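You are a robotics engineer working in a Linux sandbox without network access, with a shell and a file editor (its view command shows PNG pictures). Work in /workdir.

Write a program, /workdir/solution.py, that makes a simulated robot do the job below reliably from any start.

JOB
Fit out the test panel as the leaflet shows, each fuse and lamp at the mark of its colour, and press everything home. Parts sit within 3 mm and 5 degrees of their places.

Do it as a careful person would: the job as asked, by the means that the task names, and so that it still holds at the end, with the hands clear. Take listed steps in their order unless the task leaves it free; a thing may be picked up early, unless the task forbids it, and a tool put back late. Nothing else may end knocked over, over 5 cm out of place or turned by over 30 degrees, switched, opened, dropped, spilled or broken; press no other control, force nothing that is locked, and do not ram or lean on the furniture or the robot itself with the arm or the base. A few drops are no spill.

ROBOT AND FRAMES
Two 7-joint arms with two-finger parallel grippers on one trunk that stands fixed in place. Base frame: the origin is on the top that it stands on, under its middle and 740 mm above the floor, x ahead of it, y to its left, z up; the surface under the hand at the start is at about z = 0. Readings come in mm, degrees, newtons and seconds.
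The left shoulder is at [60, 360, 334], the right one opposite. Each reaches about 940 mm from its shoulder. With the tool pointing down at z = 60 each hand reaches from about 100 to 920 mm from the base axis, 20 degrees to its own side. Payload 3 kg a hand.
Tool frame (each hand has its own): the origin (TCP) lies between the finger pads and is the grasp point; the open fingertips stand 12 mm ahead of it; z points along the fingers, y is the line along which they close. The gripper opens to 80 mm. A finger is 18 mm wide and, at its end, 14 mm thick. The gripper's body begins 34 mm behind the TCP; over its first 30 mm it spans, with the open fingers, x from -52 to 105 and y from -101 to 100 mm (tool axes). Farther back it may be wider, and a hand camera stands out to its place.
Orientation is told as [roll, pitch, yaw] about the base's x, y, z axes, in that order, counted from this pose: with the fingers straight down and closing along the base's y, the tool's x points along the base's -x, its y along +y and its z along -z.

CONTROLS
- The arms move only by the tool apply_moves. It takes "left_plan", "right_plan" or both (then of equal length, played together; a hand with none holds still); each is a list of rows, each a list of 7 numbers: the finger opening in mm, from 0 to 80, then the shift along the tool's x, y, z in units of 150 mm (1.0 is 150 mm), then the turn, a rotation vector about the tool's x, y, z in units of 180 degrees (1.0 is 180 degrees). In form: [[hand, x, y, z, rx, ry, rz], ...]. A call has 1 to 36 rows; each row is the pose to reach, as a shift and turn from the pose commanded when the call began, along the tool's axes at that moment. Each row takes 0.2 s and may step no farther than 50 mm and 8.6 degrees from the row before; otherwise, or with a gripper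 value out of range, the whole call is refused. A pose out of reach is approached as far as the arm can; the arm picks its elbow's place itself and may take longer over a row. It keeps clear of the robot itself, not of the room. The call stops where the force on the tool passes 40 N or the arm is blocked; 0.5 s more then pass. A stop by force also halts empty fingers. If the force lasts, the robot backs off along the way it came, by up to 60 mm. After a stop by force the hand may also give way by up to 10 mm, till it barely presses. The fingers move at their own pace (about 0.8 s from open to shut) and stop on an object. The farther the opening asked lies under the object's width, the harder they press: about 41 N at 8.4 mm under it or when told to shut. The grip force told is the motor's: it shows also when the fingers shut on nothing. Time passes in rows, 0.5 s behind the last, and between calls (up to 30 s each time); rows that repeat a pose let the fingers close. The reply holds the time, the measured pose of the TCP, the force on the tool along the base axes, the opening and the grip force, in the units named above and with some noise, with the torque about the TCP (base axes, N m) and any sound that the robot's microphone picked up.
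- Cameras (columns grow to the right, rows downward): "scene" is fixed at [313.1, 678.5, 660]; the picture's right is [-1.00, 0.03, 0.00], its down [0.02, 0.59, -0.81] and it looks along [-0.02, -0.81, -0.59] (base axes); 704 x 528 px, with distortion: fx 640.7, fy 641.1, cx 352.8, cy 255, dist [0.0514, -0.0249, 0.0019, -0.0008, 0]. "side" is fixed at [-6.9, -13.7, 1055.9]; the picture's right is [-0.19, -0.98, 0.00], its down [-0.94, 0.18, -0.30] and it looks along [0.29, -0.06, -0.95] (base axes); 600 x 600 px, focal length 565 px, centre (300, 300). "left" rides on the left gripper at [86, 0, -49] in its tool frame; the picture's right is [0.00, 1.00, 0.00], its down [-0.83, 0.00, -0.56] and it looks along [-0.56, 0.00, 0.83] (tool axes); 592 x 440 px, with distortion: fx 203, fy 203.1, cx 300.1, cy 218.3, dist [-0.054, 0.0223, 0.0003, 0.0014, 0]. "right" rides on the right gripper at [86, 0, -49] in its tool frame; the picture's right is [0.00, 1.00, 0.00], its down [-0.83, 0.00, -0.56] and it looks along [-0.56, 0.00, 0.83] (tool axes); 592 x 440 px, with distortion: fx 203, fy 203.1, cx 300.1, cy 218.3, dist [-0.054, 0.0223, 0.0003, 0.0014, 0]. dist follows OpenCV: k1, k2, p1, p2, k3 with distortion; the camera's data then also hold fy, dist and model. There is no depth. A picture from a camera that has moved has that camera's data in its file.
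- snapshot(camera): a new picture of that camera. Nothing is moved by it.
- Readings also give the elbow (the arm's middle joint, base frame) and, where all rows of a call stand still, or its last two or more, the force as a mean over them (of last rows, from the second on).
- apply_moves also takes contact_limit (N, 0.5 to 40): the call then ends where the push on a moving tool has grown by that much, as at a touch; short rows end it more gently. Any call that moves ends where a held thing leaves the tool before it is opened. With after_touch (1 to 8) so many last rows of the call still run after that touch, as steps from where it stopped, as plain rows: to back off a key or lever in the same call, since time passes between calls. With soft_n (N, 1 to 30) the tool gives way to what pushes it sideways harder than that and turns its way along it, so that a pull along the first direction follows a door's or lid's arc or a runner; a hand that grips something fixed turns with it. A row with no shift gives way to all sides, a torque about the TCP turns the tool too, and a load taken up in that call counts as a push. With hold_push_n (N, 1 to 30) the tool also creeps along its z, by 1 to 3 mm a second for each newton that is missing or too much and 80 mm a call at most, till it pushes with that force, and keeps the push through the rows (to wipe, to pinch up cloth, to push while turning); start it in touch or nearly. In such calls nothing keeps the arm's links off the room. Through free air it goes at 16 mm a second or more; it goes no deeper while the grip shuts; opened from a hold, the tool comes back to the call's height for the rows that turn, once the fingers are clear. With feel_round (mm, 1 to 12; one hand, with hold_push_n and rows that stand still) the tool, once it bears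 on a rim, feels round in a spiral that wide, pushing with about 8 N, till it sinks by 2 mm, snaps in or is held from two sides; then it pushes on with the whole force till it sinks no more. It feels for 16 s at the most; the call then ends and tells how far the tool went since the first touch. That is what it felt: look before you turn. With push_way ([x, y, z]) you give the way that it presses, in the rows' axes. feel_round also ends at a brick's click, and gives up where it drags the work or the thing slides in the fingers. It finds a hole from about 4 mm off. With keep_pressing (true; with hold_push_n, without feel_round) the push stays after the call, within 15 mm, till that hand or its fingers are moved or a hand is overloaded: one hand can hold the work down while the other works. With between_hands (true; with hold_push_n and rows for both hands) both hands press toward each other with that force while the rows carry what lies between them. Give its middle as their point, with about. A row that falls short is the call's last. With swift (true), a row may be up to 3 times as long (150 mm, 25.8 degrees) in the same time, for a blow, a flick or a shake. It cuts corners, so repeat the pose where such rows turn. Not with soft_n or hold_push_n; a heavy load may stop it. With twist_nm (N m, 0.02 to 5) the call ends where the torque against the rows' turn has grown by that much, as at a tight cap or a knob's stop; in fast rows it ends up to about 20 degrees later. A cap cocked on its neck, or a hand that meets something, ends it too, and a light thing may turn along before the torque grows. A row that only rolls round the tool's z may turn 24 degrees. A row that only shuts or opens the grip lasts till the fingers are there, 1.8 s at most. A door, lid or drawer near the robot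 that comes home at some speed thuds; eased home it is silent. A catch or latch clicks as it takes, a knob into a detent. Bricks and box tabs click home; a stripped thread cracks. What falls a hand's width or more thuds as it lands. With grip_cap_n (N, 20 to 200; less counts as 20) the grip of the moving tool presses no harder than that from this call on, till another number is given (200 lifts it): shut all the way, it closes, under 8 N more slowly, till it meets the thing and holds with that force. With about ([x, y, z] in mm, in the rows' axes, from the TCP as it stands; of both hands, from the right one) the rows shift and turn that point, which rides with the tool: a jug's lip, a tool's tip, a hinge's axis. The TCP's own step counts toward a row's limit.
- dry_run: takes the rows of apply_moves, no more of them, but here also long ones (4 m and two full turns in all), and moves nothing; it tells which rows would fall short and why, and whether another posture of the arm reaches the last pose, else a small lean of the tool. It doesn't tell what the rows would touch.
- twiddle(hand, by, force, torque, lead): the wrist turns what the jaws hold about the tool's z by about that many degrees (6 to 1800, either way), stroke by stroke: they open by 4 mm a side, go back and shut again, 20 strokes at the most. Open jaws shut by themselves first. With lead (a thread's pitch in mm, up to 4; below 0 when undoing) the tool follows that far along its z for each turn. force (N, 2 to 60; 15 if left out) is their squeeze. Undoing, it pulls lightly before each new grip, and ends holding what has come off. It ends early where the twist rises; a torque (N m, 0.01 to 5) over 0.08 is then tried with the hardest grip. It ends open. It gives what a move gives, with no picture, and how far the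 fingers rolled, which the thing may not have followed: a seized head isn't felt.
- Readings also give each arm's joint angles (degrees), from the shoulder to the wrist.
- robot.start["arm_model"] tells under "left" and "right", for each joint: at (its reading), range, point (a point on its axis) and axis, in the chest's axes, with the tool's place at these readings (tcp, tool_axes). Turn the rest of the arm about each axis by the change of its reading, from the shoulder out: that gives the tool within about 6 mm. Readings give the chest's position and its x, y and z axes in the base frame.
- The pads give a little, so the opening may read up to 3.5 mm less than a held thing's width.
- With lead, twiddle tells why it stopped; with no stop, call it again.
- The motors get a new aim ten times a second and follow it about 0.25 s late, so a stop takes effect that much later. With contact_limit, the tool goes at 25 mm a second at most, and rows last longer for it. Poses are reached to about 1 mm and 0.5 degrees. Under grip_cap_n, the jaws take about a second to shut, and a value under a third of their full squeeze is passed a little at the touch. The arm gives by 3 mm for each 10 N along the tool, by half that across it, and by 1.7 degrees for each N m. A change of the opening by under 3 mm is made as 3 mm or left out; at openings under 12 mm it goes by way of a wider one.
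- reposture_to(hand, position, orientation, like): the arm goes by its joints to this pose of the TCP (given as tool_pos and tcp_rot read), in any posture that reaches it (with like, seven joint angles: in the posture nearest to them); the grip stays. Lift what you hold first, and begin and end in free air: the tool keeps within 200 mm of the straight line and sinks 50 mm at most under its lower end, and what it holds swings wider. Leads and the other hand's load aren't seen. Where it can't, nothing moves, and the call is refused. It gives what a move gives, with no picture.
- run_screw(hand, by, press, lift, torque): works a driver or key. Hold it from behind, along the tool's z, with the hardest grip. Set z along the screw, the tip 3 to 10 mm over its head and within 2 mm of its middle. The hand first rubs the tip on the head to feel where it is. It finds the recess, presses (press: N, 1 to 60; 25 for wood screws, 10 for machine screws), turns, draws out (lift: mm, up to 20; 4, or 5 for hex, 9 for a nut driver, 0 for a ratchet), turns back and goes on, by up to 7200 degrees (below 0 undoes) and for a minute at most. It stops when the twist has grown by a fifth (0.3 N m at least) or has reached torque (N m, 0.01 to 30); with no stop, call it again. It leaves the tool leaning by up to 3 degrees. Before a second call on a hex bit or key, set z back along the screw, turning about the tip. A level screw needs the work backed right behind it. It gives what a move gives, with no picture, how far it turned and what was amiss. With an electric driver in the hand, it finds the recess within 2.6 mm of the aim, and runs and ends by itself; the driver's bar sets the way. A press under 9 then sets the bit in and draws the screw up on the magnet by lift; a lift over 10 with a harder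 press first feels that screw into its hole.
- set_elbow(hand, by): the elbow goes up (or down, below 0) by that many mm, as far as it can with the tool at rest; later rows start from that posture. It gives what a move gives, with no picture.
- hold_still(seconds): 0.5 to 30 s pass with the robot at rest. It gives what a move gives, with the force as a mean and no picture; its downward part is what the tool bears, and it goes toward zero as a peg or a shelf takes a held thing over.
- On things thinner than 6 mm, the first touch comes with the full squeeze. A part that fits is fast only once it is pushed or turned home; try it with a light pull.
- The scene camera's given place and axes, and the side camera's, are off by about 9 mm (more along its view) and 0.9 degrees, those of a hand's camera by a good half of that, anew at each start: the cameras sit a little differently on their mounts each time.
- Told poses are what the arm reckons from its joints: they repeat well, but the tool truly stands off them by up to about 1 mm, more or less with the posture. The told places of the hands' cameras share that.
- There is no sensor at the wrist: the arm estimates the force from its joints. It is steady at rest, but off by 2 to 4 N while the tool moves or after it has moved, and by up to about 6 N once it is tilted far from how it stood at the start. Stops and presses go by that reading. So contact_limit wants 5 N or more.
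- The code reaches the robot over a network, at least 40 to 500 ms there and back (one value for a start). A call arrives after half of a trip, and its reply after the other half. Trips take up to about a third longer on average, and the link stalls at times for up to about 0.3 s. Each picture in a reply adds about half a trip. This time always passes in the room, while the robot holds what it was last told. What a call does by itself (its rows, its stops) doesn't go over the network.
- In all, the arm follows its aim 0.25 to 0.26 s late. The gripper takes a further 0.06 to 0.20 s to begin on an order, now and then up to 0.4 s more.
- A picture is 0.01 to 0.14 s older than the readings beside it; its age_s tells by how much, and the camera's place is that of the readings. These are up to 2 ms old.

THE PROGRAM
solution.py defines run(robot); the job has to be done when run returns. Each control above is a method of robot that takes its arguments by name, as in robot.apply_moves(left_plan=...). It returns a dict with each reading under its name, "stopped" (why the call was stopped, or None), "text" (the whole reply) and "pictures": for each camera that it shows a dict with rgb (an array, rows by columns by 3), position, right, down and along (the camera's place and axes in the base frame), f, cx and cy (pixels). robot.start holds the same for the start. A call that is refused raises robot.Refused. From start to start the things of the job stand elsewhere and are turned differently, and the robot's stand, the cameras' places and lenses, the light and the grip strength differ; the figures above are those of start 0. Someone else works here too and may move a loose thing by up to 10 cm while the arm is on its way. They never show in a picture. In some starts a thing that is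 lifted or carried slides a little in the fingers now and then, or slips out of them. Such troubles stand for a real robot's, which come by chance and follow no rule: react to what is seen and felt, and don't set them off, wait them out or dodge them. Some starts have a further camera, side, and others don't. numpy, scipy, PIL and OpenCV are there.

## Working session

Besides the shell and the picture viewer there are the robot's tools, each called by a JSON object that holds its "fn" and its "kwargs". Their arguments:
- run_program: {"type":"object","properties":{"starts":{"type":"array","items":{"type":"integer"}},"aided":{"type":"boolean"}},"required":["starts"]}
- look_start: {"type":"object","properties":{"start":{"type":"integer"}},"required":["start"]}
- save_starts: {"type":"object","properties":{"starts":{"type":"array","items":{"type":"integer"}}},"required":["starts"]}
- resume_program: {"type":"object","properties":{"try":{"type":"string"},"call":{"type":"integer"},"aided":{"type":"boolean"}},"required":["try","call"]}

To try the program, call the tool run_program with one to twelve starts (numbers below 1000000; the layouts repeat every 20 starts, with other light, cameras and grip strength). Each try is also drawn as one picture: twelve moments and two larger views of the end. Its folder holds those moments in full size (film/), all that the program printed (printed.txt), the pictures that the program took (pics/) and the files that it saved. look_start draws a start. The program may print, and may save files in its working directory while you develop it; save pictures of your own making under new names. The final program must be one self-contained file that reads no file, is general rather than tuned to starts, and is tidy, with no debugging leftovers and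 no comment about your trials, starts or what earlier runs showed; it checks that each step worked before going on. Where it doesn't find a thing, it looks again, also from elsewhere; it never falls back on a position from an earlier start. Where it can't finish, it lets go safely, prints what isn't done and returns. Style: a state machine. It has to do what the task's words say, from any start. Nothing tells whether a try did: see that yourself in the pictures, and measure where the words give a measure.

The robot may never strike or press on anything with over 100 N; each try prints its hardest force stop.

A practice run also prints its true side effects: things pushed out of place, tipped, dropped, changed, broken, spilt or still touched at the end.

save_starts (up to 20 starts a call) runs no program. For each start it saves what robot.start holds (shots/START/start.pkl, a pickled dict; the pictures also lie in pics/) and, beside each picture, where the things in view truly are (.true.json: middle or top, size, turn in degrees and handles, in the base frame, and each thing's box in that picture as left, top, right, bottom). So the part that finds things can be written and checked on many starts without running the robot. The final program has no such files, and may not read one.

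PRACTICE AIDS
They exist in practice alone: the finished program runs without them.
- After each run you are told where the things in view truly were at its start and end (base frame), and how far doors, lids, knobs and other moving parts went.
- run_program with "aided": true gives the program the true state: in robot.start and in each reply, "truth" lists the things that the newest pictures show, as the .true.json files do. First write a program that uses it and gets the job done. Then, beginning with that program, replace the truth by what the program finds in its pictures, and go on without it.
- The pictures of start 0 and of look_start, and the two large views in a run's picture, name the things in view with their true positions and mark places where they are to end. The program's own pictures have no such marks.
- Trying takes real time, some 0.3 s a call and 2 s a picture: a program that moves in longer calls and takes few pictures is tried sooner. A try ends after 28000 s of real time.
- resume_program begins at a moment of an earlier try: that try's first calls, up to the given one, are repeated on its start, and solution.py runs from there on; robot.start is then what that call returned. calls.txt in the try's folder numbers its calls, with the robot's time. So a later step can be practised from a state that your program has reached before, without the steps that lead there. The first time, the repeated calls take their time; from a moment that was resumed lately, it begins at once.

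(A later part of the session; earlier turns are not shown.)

```bash
cd /workdir; cat src/e_arm.py; cat dev/harness.py; cat dev/build.sh
```

```text
# ---------------------------------------------------------------- moving

class Relief:
    """The heights of known things, as a map with one cell a millimetre."""
    CORNER, SIZE = np.array([-100, -900]), np.array([1000, 1800])

    def __init__(self, bodies):
        self.maps = {0: np.zeros(self.SIZE, np.float32)}
        pieces = [placed(body.pose, solid.points) for body in bodies for solid in body.solids]
        for points in sorted(pieces, key=lambda points: points[:, 2].max()):
            cells = (points[:, :2] - self.CORNER).round().astype(np.int32)
            cv2.fillConvexPoly(self.maps[0], cv2.convexHull(cells[:, ::-1].copy()), float(points[:, 2].max()))

    def under(self, points, margin=0):
        """The greatest height within the margin of each point."""
        if margin not in self.maps:
            self.maps[margin] = cv2.dilate(self.maps[0], np.ones((2 * margin + 1,) * 2, np.uint8))
        cells = (points[..., :2] - self.CORNER).round().astype(int).clip(0, self.SIZE - 1)
        return self.maps[margin][cells[..., 0], cells[..., 1]]

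    def gap(self, points, margin):
        return (points[:, 2] - self.under(points, margin)).min()


class Arm:
    """One arm. `pose` is where its tool reads, `aim` where it is commanded to be."""

    def __init__(self, robot, side):
        self.robot, self.side = robot, side
        self.sign = 1 if side == 'left' else -1
        self.shoulder = np.array([60, 360 * self.sign])
        self.clicks = 0
        self.read(robot.start)
        self.aim, self.asked = self.pose, min(self.opening, 80)
        picture = robot.start['pictures'][side]
        self.camera = Camera(inv(self.pose) @ camera_frame(picture), np.eye(4), np.ones(3))

    def read(self, reply):
        self.pose = tool_frame(reply[f'{self.side}_tool_pos'], *reply[f'{self.side}_tcp_rot'][::-1])
        self.opening = reply[f'{self.side}_opening']
        self.stopped = bool(reply['stopped'])
        self.clicks += any(line.startswith('heard') and 'snap' in line for line in reply['text'].splitlines())

    def rows(self, poses):
        back = inv(self.aim)
        rows = [[self.asked, *(back @ pose)[:3, 3] / 150, *turn_between(self.aim, pose) / 180] for pose in poses]
        return {f'{self.side}_plan': np.array(rows, float).tolist()}

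    def play(self, poses, **options):
        """Plays rows. Small misses are mostly noise, so they move the reckoned aim only in part."""
        self.read(self.robot.apply_moves(**self.rows(poses), **options))
        last = poses[-1]
        miss = np.r_[(inv(last) @ self.pose)[:3, 3], turn_between(last, self.pose)]
        self.aim = self.pose if self.stopped or np.abs(miss).max() > 1 else nudged(last, 0.3 * miss, last)

    def move(self, target, step=40, **options):
        """Goes straight to a pose; tells whether it got there."""
        turn = np.abs(tool_angles(target) - tool_angles(self.aim)).sum()
        path = tool_path(self.aim, target, int(max(norm((target - self.aim)[:3, 3]) / step, turn / 7.5)) + 1)
        for leg in np.array_split(np.array(path), len(path) // 22 + 1):
            self.play([*leg, leg[-1]], **options)
            if self.stopped or norm((leg[-1] - self.pose)[:3, 3]) > 6:
                return False
        return norm(turn_between(self.pose, target)) < 3

    def feel(self, target, step=5, limit=8):
        """As move, but it stops at a touch."""
        return self.move(target, step, contact_limit=limit)

    def rise(self, height):
        return self.move(shifted(self.aim, z=height), step=15)

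    def set_fingers(self, opening):
        self.asked = min(opening, 80)
        self.play([self.aim] * 3)

    def push_down(self, force, rows, **options):
        self.play([self.aim] * rows, hold_push_n=force, push_way=(-self.aim[2, :3]).tolist(), **options)

    def ease(self):
        """Takes most of the push off the tool."""
        self.push_down(5, 6, soft_n=3)

    def reaches(self, stops):
        """Whether the arm could go through these poses in turn."""
        path = [pose for start, end in zip([self.aim, *stops], stops) for pose in tool_path(start, end, 3)]
        try:
            return 'every row is in reach' in self.robot.dry_run(**self.rows(path))['text']
        except self.robot.Refused:
            return False

    def look(self):
        return View(self.robot.snapshot(camera=self.side)['pictures'][self.side], self.camera, self.opening)

    def lookout(self, x, y, z=240):
        return tool_frame((x, y, z), pitch=25)

    def strain(self, tools):
        """How awkward poses of the tool are for this arm; infinite where they are out of the question."""
        yaw, pitch, roll = tool_angles(tools)
        wrist = norm(tools[..., :2, 3] - 300 * tools[..., :2, 2] - self.shoulder, axis=-1)
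        cost = np.abs(wrist - wrist.clip(330, 620)) + 0.5 * np.abs(pitch - 15) + 0.2 * np.abs(yaw) + np.abs(roll)
        return np.where((np.abs(yaw) < 155) & (-45 < pitch) & (pitch < 75) & (np.abs(roll) < 25), cost, np.inf)


# ---------------------------------------------------------------- planning

SPARE_AT_PICK, SPARE_AT_PLACE = 14, 8       # how much wider than the part the fingers stand


@dataclass
class Route:
    """How a part is to be moved: by which arm, held how, and to which pose."""
    arm: Arm
    grip: np.ndarray        # the tool in the part's frame
    width: float
    goal: np.ndarray


def hand_at(tool, opening):
    return placed(tool, hand_points(round(min(opening, 80))))


def crowding(tool, opening, relief):
    """A cost for the hand being close to things; infinite where it would touch them."""
    points = hand_at(tool, opening)
    return next((cost for margin, room, cost in ((6, 4, 0), (3, 2.5, 12), (2, 1, 40))
                 if relief.gap(points, margin) > room), np.inf)


def grips_of(kind):
    """Ways to hold a part, as (cost, the tool in the part's frame, width)."""
    for (turn, width), (rank, height), pitch, back in product(kind.widths.items(), enumerate(kind.grips),
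                                                              range(-120, 121, 5), (0, 3, 6)):
        cost = 15 * rank + 3 * back + 60 * (width > 60) + (0.02 if kind.period else 0) * abs(turn % 180)
        yield cost, tool_frame((0, 0, height), turn, pitch) @ frame((0, 0, -back)), width


def find_route(arms, kind, body, goals, relief, failed):
    """The handiest route that takes a part to one of the goals, given as (cost, pose); None if there is none.

    Routes are ranked by strain first; the slower checks are made only on those that come up on top.
    `failed` lists picks, as (arm, tool), that went wrong; picks like those are the last choice.
    """
    costs, grips, widths = map(np.array, zip(*grips_of(kind)))
    extras, places = map(np.array, zip(*goals))
    picks = body.pose @ grips
    queue = []
    for number, arm in enumerate(arms):
        at_pick = costs + arm.strain(picks)
        for tool in (tool for other, tool in failed if other is arm):
            at_pick += 80 * ((picks[:, :3, :3] * tool[:3, :3]).sum((1, 2)) > 2.93)
        for grip in np.flatnonzero(at_pick < np.inf):
            totals = at_pick[grip] + extras + arm.strain(places @ grips[grip])
            queue += [(totals[goal], 0, number, grip, goal) for goal in np.flatnonzero(totals < np.inf)]

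    @lru_cache(None)
    def pick_crowding(grip):
        opening = widths[grip] + SPARE_AT_PICK
        in_the_way = body.contains(hand_at(picks[grip], opening), 1.5).any()
        return np.inf if in_the_way else crowding(picks[grip], opening, relief)

    @lru_cache(None)
    def can_pick(number, grip):
        return arms[number].reaches([shifted(picks[grip], z=80), picks[grip]])

    heapq.heapify(queue)
    asked = 0
    while queue and asked + can_pick.cache_info().misses < 250:
        cost, stage, number, grip, goal = heapq.heappop(queue)
        pick, place = picks[grip], places[goal] @ grips[grip]
        if stage < 2:
            cost += crowding(place, widths[grip] + SPARE_AT_PLACE, relief) if stage else pick_crowding(grip)
            if cost < np.inf:
                heapq.heappush(queue, (cost, stage + 1, number, grip, goal))
        elif can_pick(number, grip):
            asked += 1
            if arms[number].reaches([shifted(pick, z=80), pick, shifted(pick, z=80), shifted(place, z=80), place]):
                return Route(arms[number], grips[grip], widths[grip], places[goal])
    return None


# ======== development harness (not part of the final program)
import pickle, time, traceback, sys
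np.set_printoptions(precision=1, suppress=True, linewidth=200)
LOG, TXT = [], []
def log(*a): TXT.append(' '.join(f'{x:.2f}' if isinstance(x,(float,np.floating)) else str(x) for x in a))
def six(T): return np.r_[T[:3,3],Rotation.from_matrix(T[:3,:3]).as_rotvec(degrees=True)]
def tool6(T): return np.r_[T[:3,3],tool_angles(T)]
NOW={'state':'','t':0,'n':0,'truth':None}
class Spy:
    def __init__(s,robot): s._r=robot; s.start=robot.start; s.Refused=robot.Refused
    def __getattr__(s,name):
        def call(**kw):
            if name=='apply_moves' and HOOK: kw=HOOK(s._r,kw) or kw
            r=getattr(s._r,name)(**kw); NOW['n']+=1; NOW['t']=r.get('t',NOW['t']); NOW['truth']=r.get('truth',NOW['truth'])
            if name=='apply_moves':
                side='left' if 'left_plan' in kw else 'right'; NOW['read']=r
                ex=[l for l in r['text'].split('\n') if not l.startswith(('t:','left_','right_','chest','right joints','left joints'))]
                log('     mv',NOW['n'],side[0],len(kw[side+'_plan']),{k:v for k,v in kw.items() if 'plan' not in k and k!='push_way'} or '',np.array(r[side+'_tool_pos']),np.array(r[side+'_tcp_rot']),'F',np.array(r[side+'_contact_force']),'w',r[side+'_opening'],'J',np.array(r[side+'_joint angles']).round().astype(int),' | '.join(ex)[:160])
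            elif name=='dry_run': log('     dry',r['text'][:100].replace('\n',' '))
            elif name=='snapshot':
                LOG.append((NOW['state'],dict(pictures=r['pictures'],read=NOW.get('read'),n=NOW['n'],truth=r.get('truth'),job=snap(NOW.get('job'))))); log('     pic',len(LOG)-1)
            return r
        return call
HOOK=None
def snap(j):
    if j is None or j.panel is None: return None
    return dict(board=j.board.pose,holders=[(k,h.pose) for h in j.holders for k,p in enumerate(j.parts) if p.kind.holder is h.solids],panel=j.panel.pose,marks=[q.colour for q in j.panel.solids if q.colour in COLOURS and q.traced],held=j.held,side=j.arm.side,
      parts=[(p.body and p.body.pose,p.level,p.home) for p in j.parts],part=j.parts.index(j.part) if j.part else None,
      cams={a.side:(a.camera.seat,a.camera.error,a.camera.white) for a in j.arms},opening=j.arm.opening)
def wrap(cls,name,after):
    f=getattr(cls,name)
    def g(self,*a,**k):
        r=f(self,*a,**k); after(self,r,*a); return r
    setattr(cls,name,g)
_fit=fit_pose
def fit_pose(*a,**k):
    r=_fit(*a,**k); NOW['sup']=r[1]; return r
_sight=sighting
def sighting(*a,**k):
    r=_sight(*a,**k); NOW['score']=r[0]; return r
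wrap(Job,'follow',lambda s,r,v:log('   follow',r,six(s.part.body.pose),'score',NOW['score'],'level',s.part.level))
wrap(Job,'measure_held',lambda s,r,v:log('   held',r,six(frame(yaw=-tool_angles(v.tool)[0])@shifted(v.tool,*-v.tool[:3,3])@s.held)))
wrap(Job,'measure_panel',lambda s,r,v,p:log('   panel',r,six(s.panel.pose)[[0,1,2,5]],'seat',s.seat()[:3,3]))
wrap(Job,'off_seat',lambda s,r,b:log('   off_seat',np.array(r),'sup',NOW['sup']))
wrap(Job,'put_on_record',lambda s,r,p,b:log('   found',p.kind.name,b.middle,'tilt',round(tilt_of(b.pose)),'head',round(heading(b.pose[:3,2 if tilt_of(b.pose)>45 else 0])),p.level))
wrap(Job,'lose',lambda s,r,p:(log('   lose',p.kind.name,NOW['score']),PATH[-1].append(('','LOSE'+p.kind.name[-4:]))))
_route=find_route
def find_route(arms,kind,body,goals,*a):
    n=NOW['n']; r=_route(arms,kind,body,goals,*a)
    log('   route',len(goals),'dry',NOW['n']-n,r and (r.arm.side,r.width,tool6(body.pose@r.grip),tool6(r.goal@r.grip))); return r
wrap(Job,'calibrate_camera',lambda s,r,a:log('   cal',a.side,r,six(a.camera.error),six(s.panel.pose),a.camera.white))
PATH=[]
def _state(name):
    f=getattr(Job,name)
    def g(self):
        NOW['state']=f"{self.part.kind.name if self.part else ''} {name}"; NOW['job']=self; t=time.process_time()
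        log('##',NOW['state'],'t',NOW['t'],'call',NOW['n'])
        if name=='next_part': PATH.append([])
        elif PATH: PATH[-1].append((self.part.kind.name if self.part else '',name))
        r=f(self); log('   cpu',time.process_time()-t)
        if STOP and STOP(self,name,r): return State.DONE
        return r
    setattr(Job,name,g)
STOP=None
for _s in State:
    if _s is not State.DONE: _state(_s.name.lower())
NORMAL='plan approach grasp lift carry align press release verify'.split()
def run(robot):
    LOG.append(('start',robot.start))
    try: Job(Spy(robot)).run()
    except Exception: print(traceback.format_exc()[-900:])
    for p in PATH:
        if p and [n for _,n in p] not in (NORMAL,['finish']): print(p[0][0],':',' '.join(n if n[0]=='L' else n[:4] for _,n in p).replace('plan appr gras lift carr','PAGLC').replace('alig pres rele veri','APRV')[:300])
    open('log.txt','w').write('\n'.join(TXT)+'\n'); pickle.dump(LOG,open('log.pkl','wb'))
#!/bin/bash
# build.sh [extra dev files]: clean program when called with "clean"
cd /workdir
if [ "$1" = clean ]; then cat src/*.py > solution.py; else cat src/*.py dev/harness.py "$@" > solution.py; fi
python -c "import ast;ast.parse(open('solution.py').read())" && wc -l solution.py
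```

```bash
cd /workdir; cat src/a_geom.py src/b_models.py
```

```text
"""Fits out the test panel: fuses, covers, lamps, capacitors, knob and relays, in the leaflet's order.

Lengths are in mm, angles in degrees, forces in N. Poses are 4 x 4 matrices in the base frame.
"""
import heapq
from dataclasses import dataclass, field
from enum import Enum, auto
from functools import cached_property, lru_cache
from itertools import permutations, product

import cv2
import numpy as np
from scipy.optimize import least_squares
from scipy.spatial import ConvexHull
from scipy.spatial.transform import Rotation

inv, norm = np.linalg.inv, np.linalg.norm
DOWN = np.diag([-1.0, 1.0, -1.0, 1.0])


# ---------------------------------------------------------------- poses

def frame(at=(0, 0, 0), yaw=0, pitch=0, roll=0):
    pose = np.eye(4)
    pose[:3, :3] = Rotation.from_euler('xyz', [roll, pitch, yaw], degrees=True).as_matrix()
    pose[:3, 3] = at
    return pose


def tool_frame(at, yaw=0, pitch=0, roll=0):
    """A pose of the tool; with all angles zero the fingers point straight down."""
    return frame(at, yaw, pitch, roll) @ DOWN


def tool_angles(pose):
    """Yaw, pitch and roll of a pose of the tool, or of a stack of poses."""
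    m = np.moveaxis(pose @ DOWN, (-2, -1), (0, 1))
    return np.degrees([np.arctan2(m[1, 0], m[0, 0]), -np.arcsin(m[2, 0].clip(-1, 1)), np.arctan2(m[2, 1], m[2, 2])])


def tool_path(start, end, count):
    """So many poses on the straight way to `end`; the hand turns by way of its front."""
    first, last = (np.r_[pose[:3, 3], tool_angles(pose)] for pose in (start, end))
    return [tool_frame(stop[:3], *stop[3:]) for stop in np.linspace(first, last, count + 1)[1:]]


def shifted(pose, x=0, y=0, z=0):
    moved = pose.copy()
    moved[:3, 3] += (x, y, z)
    return moved


def nudged(pose, change, pivot):
    """The pose shifted by change[:3] and turned by the rotation vector change[3:], both in the pivot's frame."""
    step = np.eye(4)
    step[:3, :3] = cv2.Rodrigues(np.radians(change[3:]))[0]
    step[:3, 3] = change[:3]
    return pivot @ step @ inv(pivot) @ pose


def placed(pose, points):
    return np.asarray(points, float) @ pose[:3, :3].T + pose[:3, 3]


def turn_between(a, b):
    return Rotation.from_matrix(a[:3, :3].T @ b[:3, :3]).as_rotvec(degrees=True)


def tilt_of(pose):
    return np.degrees(np.arccos(np.clip(pose[2, 2], -1, 1)))


def wrapped(angle, period=360):
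    return (angle + period / 2) % period - period / 2


def heading(direction):
    return np.degrees(np.arctan2(direction[1], direction[0]))


# ---------------------------------------------------------------- shapes

class Solid:
    """A convex piece spanned by rings of points; `rims` are rings that show as edges inside its outline."""

    def __init__(self, rings, colour=None, rims=(), traced=True):
        self.rings, self.colour, self.rims, self.traced = np.array(rings, float), colour, rims, traced
        self.points = self.rings.reshape(-1, 3)
        self.middle = self.points.mean(0)
        self.radius = norm(self.points - self.middle, axis=1).max()
        flat = len(rings) == 1
        self.planes = None if flat else np.unique(ConvexHull(self.points).equations.round(4), axis=0)

    def moved(self, pose):
        return Solid(placed(pose, self.rings), self.colour, self.rims, self.traced)


def lathe(x, y, profile, **looks):
    """An upright round solid from (height, radius) pairs; a single pair gives a flat disc."""
    a = np.linspace(0, 2 * np.pi, 28, endpoint=False)
    return Solid([np.c_[x + r * np.cos(a), y + r * np.sin(a), z + 0 * a] for z, r in profile], **looks)


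def block(x, y, profile, corner=0.0, **looks):
    """An upright box from (height, length, width) triples, its corners cut off by `corner`."""
    sx, sy = np.repeat([1, -1, -1, 1], 2), np.repeat([1, 1, -1, -1], 2)
    cut = corner * np.array([0, 1, 1, 0, 0, 1, 1, 0])
    return Solid([np.c_[x + sx * (a / 2 - cut), y + sy * (b / 2 - corner + cut), z + 0 * cut]
                  for z, a, b in profile], **looks)


def drum(x, y, low, high, radius, **looks):
    return lathe(x, y, [(low, radius), (high, radius)], **looks)


def box(x, y, low, high, length, width, **looks):
    return block(x, y, [(low, length, width), (high, length, width)], **looks)


@dataclass(eq=False)
class Body:
    solids: list
    pose: np.ndarray

    @property
    def middle(self):
        return placed(self.pose, self.solids[0].middle)

    @property
    def points(self):
        return placed(self.pose, np.vstack([solid.points for solid in self.solids]))

    def contains(self, points, margin):
        local = placed(inv(self.pose), points)
        return np.any([(local @ solid.planes[:, :3].T + solid.planes[:, 3]).max(1) < margin
                       for solid in self.solids if solid.planes is not None], axis=0)


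def hidden(points, eye, body, margin):
    """Which of the points are covered by the body, grown by the margin, as seen from the eye."""
    back = inv(body.pose)
    eye = placed(back, eye)
    sight = placed(back, points) - eye
    length = norm(sight, axis=1)
    sight /= length[:, None]
    covered = np.zeros(len(points), bool)
    for solid in body.solids:
        if solid.planes is None:
            continue
        centre = solid.middle - eye
        near = np.flatnonzero(centre @ centre - (sight @ centre) ** 2 < (solid.radius + 3) ** 2)
        if len(near):
            slope = sight[near] @ solid.planes[:, :3].T + 1e-12
            cross = (margin - solid.planes[:, :3] @ eye - solid.planes[:, 3]) / slope
            enter = np.where(slope < 0, cross, -np.inf).max(1)
            leave = np.where(slope > 0, cross, np.inf).min(1)
            covered[near] |= (enter < leave) & (enter < length[near]) & (enter > 0)
    return covered


@lru_cache
def hand_solids(opening):
    """The fingers and the gripper's body in the tool frame."""
    solids = [box(0, 0, -90, -34, 42, 202), box(-36, 0, -100, -37, 32, 44), box(80, 0, -75, -34, 50, 50),
              box(0, 0, -220, -100, 110, 110, corner=30)]
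    for side in (-1, 1):
        def section(z, inner, outer, width):
            return [(x * width / 2, side * (opening / 2 + y), z) for x in (-1, 1) for y in (inner, outer)]
        solids += [Solid([section(12, 0, 13.5, 18), section(-8, 0, 16, 18)]),
                   Solid([section(-6, 5, 16, 20), section(-34, 22, 36, 22)])]
    return solids


@lru_cache
def hand_points(opening):
    """Points all over the hand's surface."""
    points = []
    for solid in hand_solids(opening):
        corners = solid.points[ConvexHull(solid.points).simplices]
        for a, b, c in corners:
            u, v = np.meshgrid(*(np.linspace(0, 1, int(norm(side) / 5) + 2) for side in (b - a, c - a)))
            inside = u + v < 1.001
            points.append(a + np.outer(u[inside], b - a) + np.outer(v[inside], c - a))
    points = np.vstack(points)
    return points[np.unique((points / 2.5).round(), axis=0, return_index=True)[1]]


COLOURS = ('red', 'yellow', 'blue')
COLUMNS = (122, 64, 6)
MARK_X, FUSE_X, LAMP_X, CAN_X, RELAY_X = 20, -40, 58, 58, -62
ROWS = (-58, -122)
KNOB_AT = (-2, -90)
BOARD_TOP, PANEL_TOP = 12, 36
BOARD = box(45, 0, -PANEL_TOP, BOARD_TOP - PANEL_TOP, 310, 780)
PLATE = box(0, 0, BOARD_TOP - PANEL_TOP, -1.5, 189.5, 309.5, corner=1.5)


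def fittings(marks):
    """What is on the bare panel, with marks of these colours. Its origin is the middle of the panel's top."""
    solids = [lathe(x, y, [(0.5, 3.5)]) for x, y in product((-87, 87), (-147, 147))]
    for y, colour in zip(COLUMNS, marks):
        solids += [block(MARK_X, y, [(0.4, 24.3, 24.3)], colour=colour),
                   box(FUSE_X, y, 0.5, 9.2, 65.8, 26.8, corner=1.5, colour='white'),
                   lathe(LAMP_X, y, [(13.5, 7.7)]), drum(LAMP_X, y, 0, 13.5, 13.3, traced=False)]
        solids += [box(FUSE_X + x, y, 9, 25, 17, 21, colour='yellow', traced=False) for x in (-22, 22)]
    for y, outer, inner in zip(ROWS, (21.6, 17.1), (17.9, 13.3)):
        solids += [lathe(CAN_X, y, [(15.2, outer)]), lathe(CAN_X, y, [(15.2, inner)]),
                   drum(CAN_X, y, 0, 15.2, outer, traced=False),
                   box(RELAY_X, y, 0, 11.9, 37.9, 31.9, corner=1.5, colour='white')]
        solids += [lathe(RELAY_X + x, y + side, [(11.9, 2.2)]) for x, side in ((10, 0), (-8, 8), (-8, -8))]
    return solids + [lathe(*KNOB_AT, [(5.2, 12)]), drum(*KNOB_AT, 0, 20, 4.5, traced=False)]


@dataclass(eq=False)
class Kind:
    """A kind of part. Its frame stands at its foot, z up; the first solid is the one it is known by."""
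    name: str
    solids: list
    period: int             # it looks alike after a turn of so much about z; 0 if it is round
    widths: dict            # its width between the fingers, by the tool's turn against it
    grips: tuple            # heights of the grasp point over its foot, best first
    seated: float           # height of its foot over the panel when it is home
    entry: float            # how far above home it can first touch its socket
    push: float
    clicks: bool = True
    holder: tuple = ()      # what it is laid out in, in its own frame
    raised: float = 0       # how far that holds its foot off the board
    fallen: tuple = ()      # (pitch, roll) in which it may lie after a fall

    @property
    def stances(self):
        """The poses in which it can rest on a level floor, upright first."""
        poses = [frame(pitch=pitch, roll=roll) for pitch, roll in [(0, 0), *self.fallen]]
        return [shifted(pose, z=-Body(self.solids, pose).points[:, 2].min()) for pose in poses]


ROUND = range(-180, 180, 15)


def fuse_kind(colour):
    caps = [lathe(0, 0, [(end * 15.5, 6.9), (end * 24.9, 6.9), (end * 25.6, 6)], rims=[0]) for end in (-1, 1)]
    solids = [solid.moved(frame((0, 0, 7), pitch=90)) for solid in [drum(0, 0, -15.5, 15.5, 6.7, colour=colour)] + caps]
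    cradle = [box(x, 0, -5, 7, 8, 22, traced=False) for x in (-20, 20)]
    return Kind(f'{colour} fuse', solids, 180, {0: 13, 180: 13}, (12,), 13, 12, 22, holder=cradle, raised=5)


def lamp_kind(colour):
    solids = [lathe(0, 0, [(14, 11.1), (27.7, 11.1), (33, 9.8), (37, 6.6), (38.4, 3)], colour=colour),
              drum(0, 0, 0, 14, 7)]
    return Kind(f'{colour} lamp', solids, 0, dict.fromkeys(ROUND, 21), (31, 27), 1, 14, 20,
                holder=[box(0, 0, 0, 14, 30, 66, traced=False)], fallen=[(90, 0)])


def can_kind(name, radius, height, side, top):
    solids = [lathe(0, 0, [(0, radius), (height - 0.9, radius), (height, radius - 0.9)], colour=side),
              lathe(0, 0, [(height + 0.8, radius - 1.5)], colour=top, traced=bool(top)),
              box(0, 0, height, height + 8, 6, 15, traced=False)]
    return Kind(name, solids, 0, dict.fromkeys(ROUND, 2 * radius), (height - 12, height - 7), 0, 16, 20,
                clicks=False, fallen=[(90, 0)])


FUSES = {colour: fuse_kind(colour) for colour in COLOURS}
LAMPS = {colour: lamp_kind(colour) for colour in COLOURS}
BIG_CAN = can_kind('big capacitor', 17.4, 62.3, 'grey', 'black')
SMALL_CAN = can_kind('small capacitor', 12.9, 50.3, 'black', None)
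COVER = Kind('fuse cover',
             [block(0, 0, [(0, 72.4, 34.4), (32, 72.4, 34.4), (33, 71.4, 32.4)], corner=1.5, colour='white'),
              block(0, 0, [(33, 37.2, 14.8), (41.5, 37.2, 14.8), (42.5, 35.2, 12.8)], corner=1)],
             180, {0: 34, 180: 34, 90: 72.6, -90: 72.6}, (32, 25, 18), 0, 29, 24, fallen=[(0, 90)])
KNOB = Kind('knob', [lathe(0, 0, [(11.3, 14.1), (13, 16), (21.6, 16), (25.8, 12.2)], colour='red'),
                     drum(0, 0, 0.5, 11.3, 8.8)],
            0, dict.fromkeys(ROUND, 31), (20, 25, 16), 10, 11, 22, fallen=[(90, 0), (60, 0), (180, 0)])
RELAY = Kind('relay',
             [block(0, 0, [(17.2, 33.4, 27.4), (52.3, 33.4, 27.4), (53.1, 31.8, 25.8)], corner=0.8, colour='orange'),
              block(-10.9, 0, [(54.1, 6, 14)], colour='white'), box(0, 0, 11, 17.2, 33.4, 27.6, traced=False),
              box(1, 0, 0, 11, 22, 20, traced=False)],
             360, {0: 27, 180: 27, 90: 33, -90: 33}, (36, 43), 2, 11, 25,
             holder=[box(0, 0, -1, 12, 44, 38, traced=False)], raised=1, fallen=[(90, 0), (-90, 0), (0, 90), (0, -90)])
```

```bash
cd /workdir; cat src/c_view.py src/d_find.py
```

```text
# ---------------------------------------------------------------- pictures

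def camera_frame(picture):
    pose = np.eye(4)
    axes = np.column_stack([picture['right'], picture['down'], picture['along']])
    pose[:3, :3] = Rotation.from_matrix(axes).as_matrix()
    pose[:3, 3] = picture['position']
    return pose


def sample(image, pixels):
    """Bilinear values of an image at a 2-D array of pixel positions."""
    return cv2.remap(image, pixels.astype(np.float32), None, cv2.INTER_LINEAR, borderMode=cv2.BORDER_REPLICATE)


def colour_map(rgb, white, colour):
    def ramp(value, zero, one):
        return np.clip((value - zero) / (one - zero), 0, 1)

    red, green, blue = np.moveaxis(np.log(rgb / white + 0.04), -1, 0)
    redness, yellowness = red - green, green - blue
    light = green - np.median(green)
    if colour == 'red':
        match = ramp(redness - 0.6 * yellowness, 0.3, 0.6)
    elif colour == 'orange':
        match = ramp(redness, 0.3, 0.45) * ramp(yellowness, 0.28, 0.45)
    elif colour == 'yellow':
        match = ramp(yellowness, 0.42, 0.7) * ramp(redness, 0.45, 0.33)
    elif colour == 'blue':
        match = ramp(redness + yellowness, 0.05, -0.4)
    elif colour == 'white':
        match = ramp(redness + yellowness, 0.34, 0.2) * ramp(light, -0.35, 0.05)
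    elif colour == 'black':
        match = ramp(light, -0.1, -1.0) * ramp(redness, 0.65, 0.5)
    else:
        match = ramp(light + 2.5 * yellowness, 0.85, -0.1) * ramp(np.abs(redness - 0.15), 0.4, 0.25)
    return match.astype(np.float32)


@dataclass
class Camera:
    """What is known of a hand camera: its told seat on the tool, the error of that, and its colour cast."""
    seat: np.ndarray
    error: np.ndarray
    white: np.ndarray


class View:
    """A picture of a hand camera."""

    def __init__(self, picture, camera, opening):
        self.camera = camera
        self.rgb = cv2.GaussianBlur(picture['rgb'].astype(np.float32), (0, 0), 0.6)
        self.size = np.array(self.rgb.shape[1::-1])
        self.focal = np.array([picture['f'], picture.get('fy', picture['f'])])
        self.centre = np.array([picture['cx'], picture['cy']])
        self.dist = np.array(picture.get('dist', np.zeros(5)), float)
        self.told = camera_frame(picture)
        self.tool = self.told @ inv(camera.seat)
        self.hand = Body(hand_solids(round(opening)), self.tool)
        self.maps = {}

    @property
    def pose(self):
        return self.told @ self.camera.error

    def lens(self, points):
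        """Pixels of points given in the camera's own frame."""
        x, y = np.moveaxis(points[..., :2] / np.maximum(points[..., 2:], 1), -1, 0).clip(-2.5, 2.5)
        k1, k2, p1, p2, k3 = self.dist
        r = x * x + y * y
        bend = 1 + r * (k1 + r * (k2 + r * k3))
        return np.stack([x * bend + 2 * p1 * x * y + p2 * (r + 2 * x * x),
                         y * bend + p1 * (r + 2 * y * y) + 2 * p2 * x * y], -1) * self.focal + self.centre

    def project(self, points):
        return self.lens(placed(inv(self.pose), points))

    def ground(self, pixels, height):
        """Where the lines of sight through the pixels meet a level plane."""
        flat = (np.reshape(pixels, (-1, 1, 2)) - self.centre) / self.focal
        flat = cv2.undistortPoints(flat, np.eye(3), self.dist).reshape(-1, 2)
        rays = np.c_[flat, np.ones(len(flat))] @ self.pose[:3, :3].T
        eye = self.pose[:3, 3]
        return eye + rays * ((height - eye[2]) / np.minimum(rays[:, 2:], -0.05))

    def shows(self, points, others=()):
        """Which of the points lie in the picture, covered neither by the hand nor by the other bodies."""
        pixels = self.project(points)
        seen = ((pixels > 6) & (pixels < self.size - 6)).all(1)
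        for body, margin in [(self.hand, 1.5)] + [(other, 0.7) for other in others]:
            seen &= ~hidden(points, self.pose[:3, 3], body, margin)
        return seen

    @cached_property
    def free(self):
        """A map that is 1 where the hand is not in the way."""
        columns, rows = np.meshgrid(*(np.arange(1.5, n, 4) for n in self.size))
        points = self.ground(np.stack([columns, rows], -1), self.pose[2, 3] - 300)
        free = ~hidden(points, self.pose[:3, 3], self.hand, 2).reshape(rows.shape)
        return cv2.resize(free.astype(np.float32), tuple(self.size))

    def likeness(self, colour, known=()):
        """A map, from 0 to 1, of how well each pixel matches a colour, leaving out known things of that colour."""
        if colour not in self.maps:
            self.maps[colour] = colour_map(self.rgb, self.camera.white, colour) * self.free
        match = self.maps[colour].copy()
        for body in known:
            for solid in body.solids:
                seen = placed(inv(self.pose) @ body.pose, solid.points)
                if solid.colour == colour and seen[:, 2].min() > 20:
                    cv2.fillConvexPoly(match, cv2.convexHull(self.lens(seen).round().astype(np.int32)), 0)
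        return match


@dataclass
class Outline:
    """Points on a body's visible edges, in its own frame, with their outward normals in the picture."""
    points: np.ndarray
    normals: np.ndarray
    solid: np.ndarray

    def only(self, keep):
        return Outline(self.points[keep], self.normals[keep], self.solid[keep])


def outline(view, body, others=(), gap=2.5):
    to_camera = inv(view.pose) @ body.pose
    starts, ends, owner = [], [], []
    for index, solid in enumerate(body.solids):
        if not solid.traced:
            continue
        seen = placed(to_camera, solid.points)
        flat = (seen[:, :2] / np.maximum(seen[:, 2:], 1)).astype(np.float32)
        count = solid.rings.shape[1]
        loops = [cv2.convexHull(flat, returnPoints=False).ravel()]
        for rim in solid.rims:
            first = rim % len(solid.rings) * count
            ring = np.arange(first, first + count)
            loops.append(ring if cv2.contourArea(flat[ring], True) > 0 else ring[::-1])
        for a, b in sorted({pair for loop in loops for pair in zip(loop, np.roll(loop, -1))}):
            starts.append(solid.points[a])
            ends.append(solid.points[b])
            owner.append(index)
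    starts, steps = np.array(starts), np.array(ends) - starts
    lengths = norm(view.lens(placed(to_camera, starts + steps)) - view.lens(placed(to_camera, starts)), axis=1)
    lengths = lengths.clip(1e-6, 600)
    marks = np.arange(gap / 2, lengths.sum(), gap)
    edge = np.searchsorted(np.cumsum(lengths), marks).clip(0, len(lengths) - 1)
    points = starts[edge] + steps[edge] * (1 - (np.cumsum(lengths)[edge] - marks) / lengths[edge])[:, None]
    along = view.lens(placed(to_camera, points + 0.01 * steps[edge])) - view.lens(placed(to_camera, points))
    normals = along[:, ::-1] * (1, -1) / (norm(along, axis=1, keepdims=True) + 1e-12)
    world = placed(body.pose, points)
    keep = view.shows(world, others) & ~hidden(world, view.pose[:3, 3], body, -0.25)
    return Outline(points, normals, np.array(owner)[edge]).only(keep)


def find_edges(view, pixels, normals, reach):
    """The offset along each normal to the nearest clear edge, and a weight from 0 to 1 for its contrast."""
    offsets = np.arange(-reach - 1.25, reach + 1.26, 0.25)
    profile = sample(view.rgb, pixels[:, None] + normals[:, None] * offsets[:, None])
    profile *= 6 / np.sqrt(profile.mean((1, 2), keepdims=True) + 20)
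    slope = cv2.GaussianBlur(norm(profile[:, 6:] - profile[:, :-6], axis=2), (9, 1), 1.5)
    offsets = offsets[3:-3]
    left, peak, right = slope[:, :-2], slope[:, 1:-1], slope[:, 2:]
    merit = peak * ((peak >= left) & (peak >= right)) * np.exp(-0.5 * (offsets[1:-1] / reach) ** 2)
    rows, best = np.arange(len(pixels)), merit.argmax(1)
    left, peak, right = left[rows, best], peak[rows, best], right[rows, best]
    fine = 0.125 * np.clip((left - right) / (left - 2 * peak + right - 1e-9), -1, 1)
    return offsets[best + 1] + fine, np.clip((peak - 2) / 10, 0, 1) * (merit[rows, best] > 0)


def fit_edges(traces, to_camera, spread, reaches):
    """Parameters, near zero within `spread`, that lay outlines on the edges in their pictures.

    `traces` pairs views with outlines; to_camera(parameters, view) carries an outline into a camera's frame.
    Also returns the share of the outline that ends up on an edge.
    """
    traces = [(view, line) for view, line in traces if len(line.points)]
    spread = np.array(spread, float)
    values = np.zeros(len(spread))
    total = sum(len(line.points) for _, line in traces)
    if total < 12:
        return values, 0.0
    noise = 0.3 * np.sqrt(total / (25 * len(traces)) + 1)

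    def pixels(scaled):
        return [view.lens(placed(to_camera(scaled * spread, view), line.points)) for view, line in traces]

    normals = np.vstack([line.normals for _, line in traces])
    for reach in reaches:
        now = pixels(values)
        found = [find_edges(view, at, line.normals, reach) for (view, line), at in zip(traces, now)]
        offset, weight = np.hstack(found)
        goal = (np.vstack(now) * normals).sum(1) + offset

        def misses(scaled):
            return (np.vstack(pixels(scaled)) * normals).sum(1) - goal

        def residuals(scaled):
            miss, soft = misses(scaled), reach / 4
            return np.r_[np.sign(miss) * soft * np.sqrt(np.log1p((miss / soft) ** 2)) * weight / noise, scaled]

        values = least_squares(residuals, values, max_nfev=6, x_scale='jac').x
    return values * spread, float(np.mean(np.minimum(2 * weight, 1) * (np.abs(misses(values)) < 0.7)))


def fit_pose(views, body, spread, others=(), reaches=(3, 2, 1.5), pivot=None, within=np.inf):
    """The body with its pose refined against the pictures, and the share of its outline that they bear out.

    `spread` tells how far it may be off: shifts along and turns about the axes of the pivot (by default the base
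    axes at its middle). Only edges `within` that distance of the pivot count.
    """
    pivot = frame(body.middle) if pivot is None else pivot
    traces = []
    for view in views:
        line = outline(view, body, others)
        traces.append((view, line.only(norm(placed(body.pose, line.points) - pivot[:3, 3], axis=1) < within)))
    backs = {view: inv(view.pose) for view in views}
    change, support = fit_edges(traces, lambda x, view: backs[view] @ nudged(body.pose, x, pivot), spread, reaches)
    return Body(body.solids, nudged(body.pose, change, pivot)), support


# ---------------------------------------------------------------- finding things

class Contrast:
    """Scores a pose of a part by how much better its colours fit just inside its outline than just outside."""

    def __init__(self, solids, views, known):
        self.views = views
        self.colours = np.array([solid.colour or '' for solid in solids])
        self.maps = {(view, colour): view.likeness(colour, known)
                     for view in views for colour in set(self.colours) - {''}}

    def nearest(self, point, count=3):
        ranges = {view: norm(view.pose[:3, 3] - point) for view in self.views if view.shows(point[None])[0]}
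        return [view for view in sorted(ranges, key=ranges.get)[:count] if ranges[view] < 1.5 * min(ranges.values())]

    def __call__(self, body, views, others=(), shifts=np.zeros((1, 3)), depth=1.8):
        total, count = np.zeros(len(shifts)), 0
        for view in views:
            line = outline(view, body, others, gap=3)
            for colour in set(self.colours[line.solid]) - {''}:
                part = line.only(self.colours[line.solid] == colour)
                pixels = view.project(placed(body.pose, part.points) + shifts[:, None])
                match, out = self.maps[view, colour], depth * part.normals
                total += (sample(match, pixels - out) - sample(match, pixels + out)).sum(1)
                count += len(part.points)
        return total / (count + 3)


def sighting(kind, body, views, others, slack, loose=True):
    """(score, body): a part fitted to the pictures from a pose that is right within about `slack`.

    Unless it is `loose`, its height and tilt are taken as they are.
    """
    spin = 4 if kind.period or tilt_of(body.pose) > 20 else 0.01
    spread = (slack, slack, *((slack, 4, 4) if loose else (0.01,) * 3), spin)
    for reaches in ((4, 3), (2, 1.5)):
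        body, support = fit_pose(views, body, spread, others, reaches)
    return float(Contrast(kind.solids, views, others)(body, views, others)[0] + support) / 2, body


def likely_spots(contrast, spots, blur):
    """Of a grid of points, those where the part's colour stands out in the pictures, at most one in each tile."""
    match, seen = np.zeros((2, *spots.shape[:2]), np.float32)
    for view in contrast.views:
        pixels = view.project(spots)
        weight = sample(view.free, pixels) * ((pixels > 0) & (pixels < view.size)).all(-1)
        weight *= (200 / norm(spots - view.pose[:3, 3], axis=-1)) ** 3
        match += weight * sample(contrast.maps[view, contrast.colours[0]], pixels)
        seen += weight
    match /= seen + 0.02
    merit = cv2.GaussianBlur(match, (0, 0), blur) - cv2.GaussianBlur(match, (0, 0), 5 * blur)
    found = []
    while len(found) < 30 and merit.max() > 0.12:
        best = spots[np.unravel_index(merit.argmax(), merit.shape)]
        found.append(best)
        merit[np.abs(spots - best)[..., :2].max(-1) < 16] = 0
    return found


def find_part(kind, views, stances, area, floor, known):
    """Sightings (score, body) of a part of this kind, best first.

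    `stances` are the poses in which it may rest on a level floor, floor(points) gives that floor's height, and
    `area` is the lowest and highest (x, y) to search. From more than one picture its height and tilt are found too.
    """
    contrast = Contrast(kind.solids, views, known)
    step = 3
    grid = np.stack(np.meshgrid(*(np.arange(low, high, step) for low, high in zip(*area)), 0.0), -1)[:, :, 0]
    grid[..., 2] = floor(grid)
    around = np.arange(-12, 12.1, 2)
    rough = []
    for stance in stances:
        middle = placed(stance, kind.solids[0].middle)
        upright = stance[2, 2] > 0.99
        for spot in likely_spots(contrast, grid + (0, 0, middle[2]), kind.solids[0].radius / 5 / step):
            near = contrast.nearest(spot)
            shifts = np.array(list(product(around, around, (-6, 0, 6, 12) if len(near) > 1 else (0,))))
            for yaw in range(0, (kind.period or 1) if upright else 360, 15):
                body = Body(kind.solids, frame(spot, yaw) @ shifted(stance, *-middle))
                scores = contrast(body, near, shifts=shifts, depth=2.5)
                body.pose = shifted(body.pose, *shifts[scores.argmax()])
                rough.append((scores.max(), body, near))
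    rough.sort(key=lambda entry: -entry[0])
    sightings, tried = [], []
    for score, body, near in rough:
        if score < 0.5 * rough[0][0] or len(tried) == 12:
            break
        if any(norm(body.middle - other.middle) < 14 and norm(turn_between(body.pose, other.pose)) < 50
               for other in tried):
            continue
        tried.append(body)
        sightings.append(sighting(kind, body, near, known, 4, loose=len(near) > 1))
    return sorted(sightings, key=lambda entry: -entry[0])


def marks_in(view):
    """For each colour, the pixels at the middles of the patches that could be a mark of the panel."""
    found = {}
    for colour in COLOURS:
        _, _, stats, middles = cv2.connectedComponentsWithStats((view.likeness(colour) > 0.5).astype(np.uint8))
        found[colour] = []
        for size, middle in zip(stats[1:, cv2.CC_STAT_AREA], middles[1:]):
            here, right, below = view.ground(middle + [(0, 0), (1, 0), (0, 1)], PANEL_TOP)
            if 350 < size * norm(np.cross(right - here, below - here)) < 900:
                found[colour].append(here)
    return found


def find_panel(views, fitted=()):
    """The panel and the colours of its marks, from three colour patches in a row; None if there are none.

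    `fitted` are the parts that are on it, in its own frame.
    """
    best, best_support = None, 0.5
    for view in views:
        found = marks_in(view)
        for marks in permutations(COLOURS):
            for first, second, third in product(*(found[colour] for colour in marks)):
                if abs(norm(first - third) - (COLUMNS[0] - COLUMNS[2])) > 10 or norm(first + third - 2 * second) > 10:
                    continue
                pose = frame(second, heading(first - third) - 90) @ frame((-MARK_X, -COLUMNS[1], 0))
                panel = Body(fittings(marks), pose)
                for reaches, within in (((4, 3), 80), ((4, 3), 140), ((3, 2, 1.5), np.inf)):
                    parts = [Body(part.solids, panel.pose @ part.pose) for part in fitted]
                    panel, support = fit_pose([view], panel, (8, 8, 8, 1, 1, 2), parts, reaches, frame(second), within)
                if support > best_support:
                    best, best_support = (panel, marks), support
    return best


def calibrate(camera, views, panel):
    """Finds the error of a camera's seat, and its white, from pictures of the panel taken at different angles.

    Returns the panel as this camera places it, and how well the pictures agree with that.
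    """
    spread = np.array([5, 5, 5, 1, 1, 1, 8, 8, 1, 0.1, 0.1, 2])
    corners = np.array(list(product((-60, 60), (-120, 120), (0,))))

    def to_camera(x, view):
        return inv(view.told @ nudged(camera.error, x[:6], camera.error)) @ nudged(panel.pose, x[6:], panel.pose)

    def adopt(x):
        camera.error = nudged(camera.error, x[:6], camera.error)
        return Body(panel.solids, nudged(panel.pose, x[6:], panel.pose))

    seen = {view: view.project(placed(found[0].pose, corners)) for view in views if (found := find_panel([view]))}
    if len(seen) < 3:
        return panel, 0.0

    def misses(x):
        return np.hstack([(view.lens(placed(to_camera(x, view), corners)) - seen[view]).ravel() for view in seen]
                         + [x / spread])

    panel = adopt(least_squares(misses, 0 * spread, loss='soft_l1').x)
    change, support = fit_edges([(view, outline(view, panel, gap=4)) for view in views], to_camera, spread,
                                (3, 2, 1.5, 1.5))
    panel = adopt(change)
    porcelain = placed(panel.pose, [(FUSE_X, y, 9) for y in COLUMNS])
    whites = [sample(view.rgb, view.project(porcelain)[None])[0][view.shows(porcelain)] for view in views]
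    camera.white = np.median(np.vstack(whites + [camera.white]), axis=0)
    return panel, support
```

{"fn": "run_program", "kwargs": {"starts": [1,9]}}

```text
start 1: the program ran to its end; ended at 1149 s after 741 calls; force stops 0; side effects: none; picture: runs/015_start1/film.png
truly, at the start (base frame, mm): big can capacitor middle [325.0, -355.0, 47.0], turned -90.0 degrees; small can capacitor middle [325.0, -435.0, 41.0], turned -90.0 degrees; red fuse middle [280.0, 159.0, 24.0], turned -90.0 degrees; yellow fuse middle [280.0, 94.0, 24.0], turned -90.0 degrees; blue fuse middle [280.0, 224.0, 24.0], turned -90.0 degrees; porcelain fuse cover middle [400.0, 225.0, 33.0], turned -90.0 degrees; porcelain fuse cover middle [400.0, 160.0, 33.0], turned -90.0 degrees; porcelain fuse cover middle [400.0, 95.0, 33.0], turned -90.0 degrees; red pilot lamp middle [205.0, 95.0, 31.0], turned -90.0 degrees; yellow pilot lamp middle [205.0, 225.0, 31.0], turned -90.0 degrees; blue pilot lamp middle [205.0, 160.0, 31.0], turned -90.0 degrees; mushroom knob middle [410.0, -395.0, 25.0], turned -90.0 degrees; plug-in relay middle [235.0, -355.0, 40.0], turned -90.0 degrees; plug-in relay middle [235.0, -435.0, 40.0], turned -90.0 degrees; test panel leaflet middle [595.0, -129.0, 133.0], turned -90.0 degrees; panel parts board middle [325.0, -120.0, 13.0], turned -90.0 degrees
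truly, at the end (base frame, mm): big can capacitor middle [338.0, -178.0, 71.0], turned -75.0 degrees; small can capacitor middle [338.0, -242.0, 65.0], turned -75.0 degrees; red fuse middle [240.0, 2.0, 56.0], turned -90.0 degrees; yellow fuse middle [240.0, -56.0, 56.0], turned -90.0 degrees; blue fuse middle [241.0, -114.0, 56.0], turned -90.0 degrees; porcelain fuse cover middle [240.0, -56.0, 57.0], turned -90.0 degrees; porcelain fuse cover middle [240.0, -114.0, 57.0], turned -90.0 degrees; porcelain fuse cover middle [240.0, 2.0, 57.0], turned -90.0 degrees; red pilot lamp middle [338.0, 2.0, 56.0], turned -60.0 degrees; yellow pilot lamp middle [338.0, -56.0, 56.0], turned -91.0 degrees; blue pilot lamp middle [338.0, -114.0, 56.0], turned -75.0 degrees; mushroom knob middle [278.0, -210.0, 59.0], turned -105.0 degrees; plug-in relay middle [218.0, -178.0, 65.0], turned -90.0 degrees; plug-in relay middle [218.0, -242.0, 65.0], turned -90.0 degrees; towel middle [123.0, 600.0, 20.0], its own corners [[53.0, 642.0, 1.0], [11.0, 548.0, 16.0], [268.0, 559.0, 1.0], [219.0, 688.0, 1.0]], 28% lying open; test panel middle [280.0, -120.0, 36.0], turned -90.0 degrees
All parts are fitted and pressed home.
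blue fuse : plan appr LOSElamp plan sear PAGLC APRV
yellow fuse : plan appr LOSElamp plan sear PAGLC APRV
fuse cover : plan appr gras lift drop plan sear PAGLC APRV
small capacitor : plan appr LOSEitor plan sear PAGLC APRV
big capacitor : plan appr LOSEitor plan sear plan appr LOSEitor plan sear plan appr LOSEitor plan sear plan appr LOSEitor plan sear plan appr LOSEitor plan sear PAGLC APRV

start 9: the program ran to its end; ended at 112 s after 68 calls; force stops 0; side effects: none; picture: runs/015_start9/film.png
truly, at the start (base frame, mm): big can capacitor middle [325.0, -355.0, 47.0], turned -90.0 degrees; small can capacitor middle [325.0, -435.0, 41.0], turned -90.0 degrees; red fuse middle [280.0, 159.0, 24.0], turned -90.0 degrees; yellow fuse middle [280.0, 94.0, 24.0], turned -90.0 degrees; blue fuse middle [280.0, 224.0, 24.0], turned -90.0 degrees; porcelain fuse cover middle [400.0, 225.0, 33.0], turned -90.0 degrees; porcelain fuse cover middle [400.0, 160.0, 33.0], turned -90.0 degrees; porcelain fuse cover middle [400.0, 95.0, 33.0], turned -90.0 degrees; red pilot lamp middle [205.0, 95.0, 31.0], turned -90.0 degrees; yellow pilot lamp middle [205.0, 225.0, 31.0], turned -90.0 degrees; blue pilot lamp middle [205.0, 160.0, 31.0], turned -90.0 degrees; mushroom knob middle [410.0, -395.0, 25.0], turned -90.0 degrees; plug-in relay middle [235.0, -355.0, 40.0], turned -90.0 degrees; plug-in relay middle [235.0, -435.0, 40.0], turned -90.0 degrees; test panel leaflet middle [595.0, -120.0, 133.0], turned -90.0 degrees; test panel middle [280.0, -120.0, 36.0], turned -90.0 degrees
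truly, at the end (base frame, mm): big can capacitor middle [325.0, -355.0, 47.0], turned -90.0 degrees; small can capacitor middle [325.0, -435.0, 41.0], turned -90.0 degrees; red fuse middle [280.0, 159.0, 24.0], turned -90.0 degrees; yellow fuse middle [280.0, 94.0, 24.0], turned -90.0 degrees; blue fuse middle [241.0, -114.0, 56.0], turned -90.0 degrees; porcelain fuse cover middle [400.0, 225.0, 33.0], turned -90.0 degrees; porcelain fuse cover middle [400.0, 160.0, 33.0], turned -90.0 degrees; porcelain fuse cover middle [400.0, 95.0, 33.0], turned -90.0 degrees; red pilot lamp middle [205.0, 95.0, 31.0], turned -90.0 degrees; yellow pilot lamp middle [205.0, 225.0, 31.0], turned -90.0 degrees; blue pilot lamp middle [205.0, 160.0, 31.0], turned -90.0 degrees; mushroom knob middle [410.0, -395.0, 25.0], turned -90.0 degrees; plug-in relay middle [235.0, -355.0, 40.0], turned -90.0 degrees; plug-in relay middle [235.0, -435.0, 40.0], turned -90.0 degrees; towel middle [123.0, 600.0, 20.0], its own corners [[53.0, 642.0, 1.0], [11.0, 548.0, 16.0], [268.0, 559.0, 1.0], [219.0, 688.0, 1.0]], 28% lying open; test panel middle [280.0, -120.0, 36.0], turned -90.0 degrees
No way was found to take the yellow fuse.
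Not done: yellow fuse, red fuse, fuse cover, fuse cover, fuse cover, blue lamp, yellow lamp, red lamp, small capacitor, big capacitor, knob, relay, relay
yellow fuse : plan fini
```

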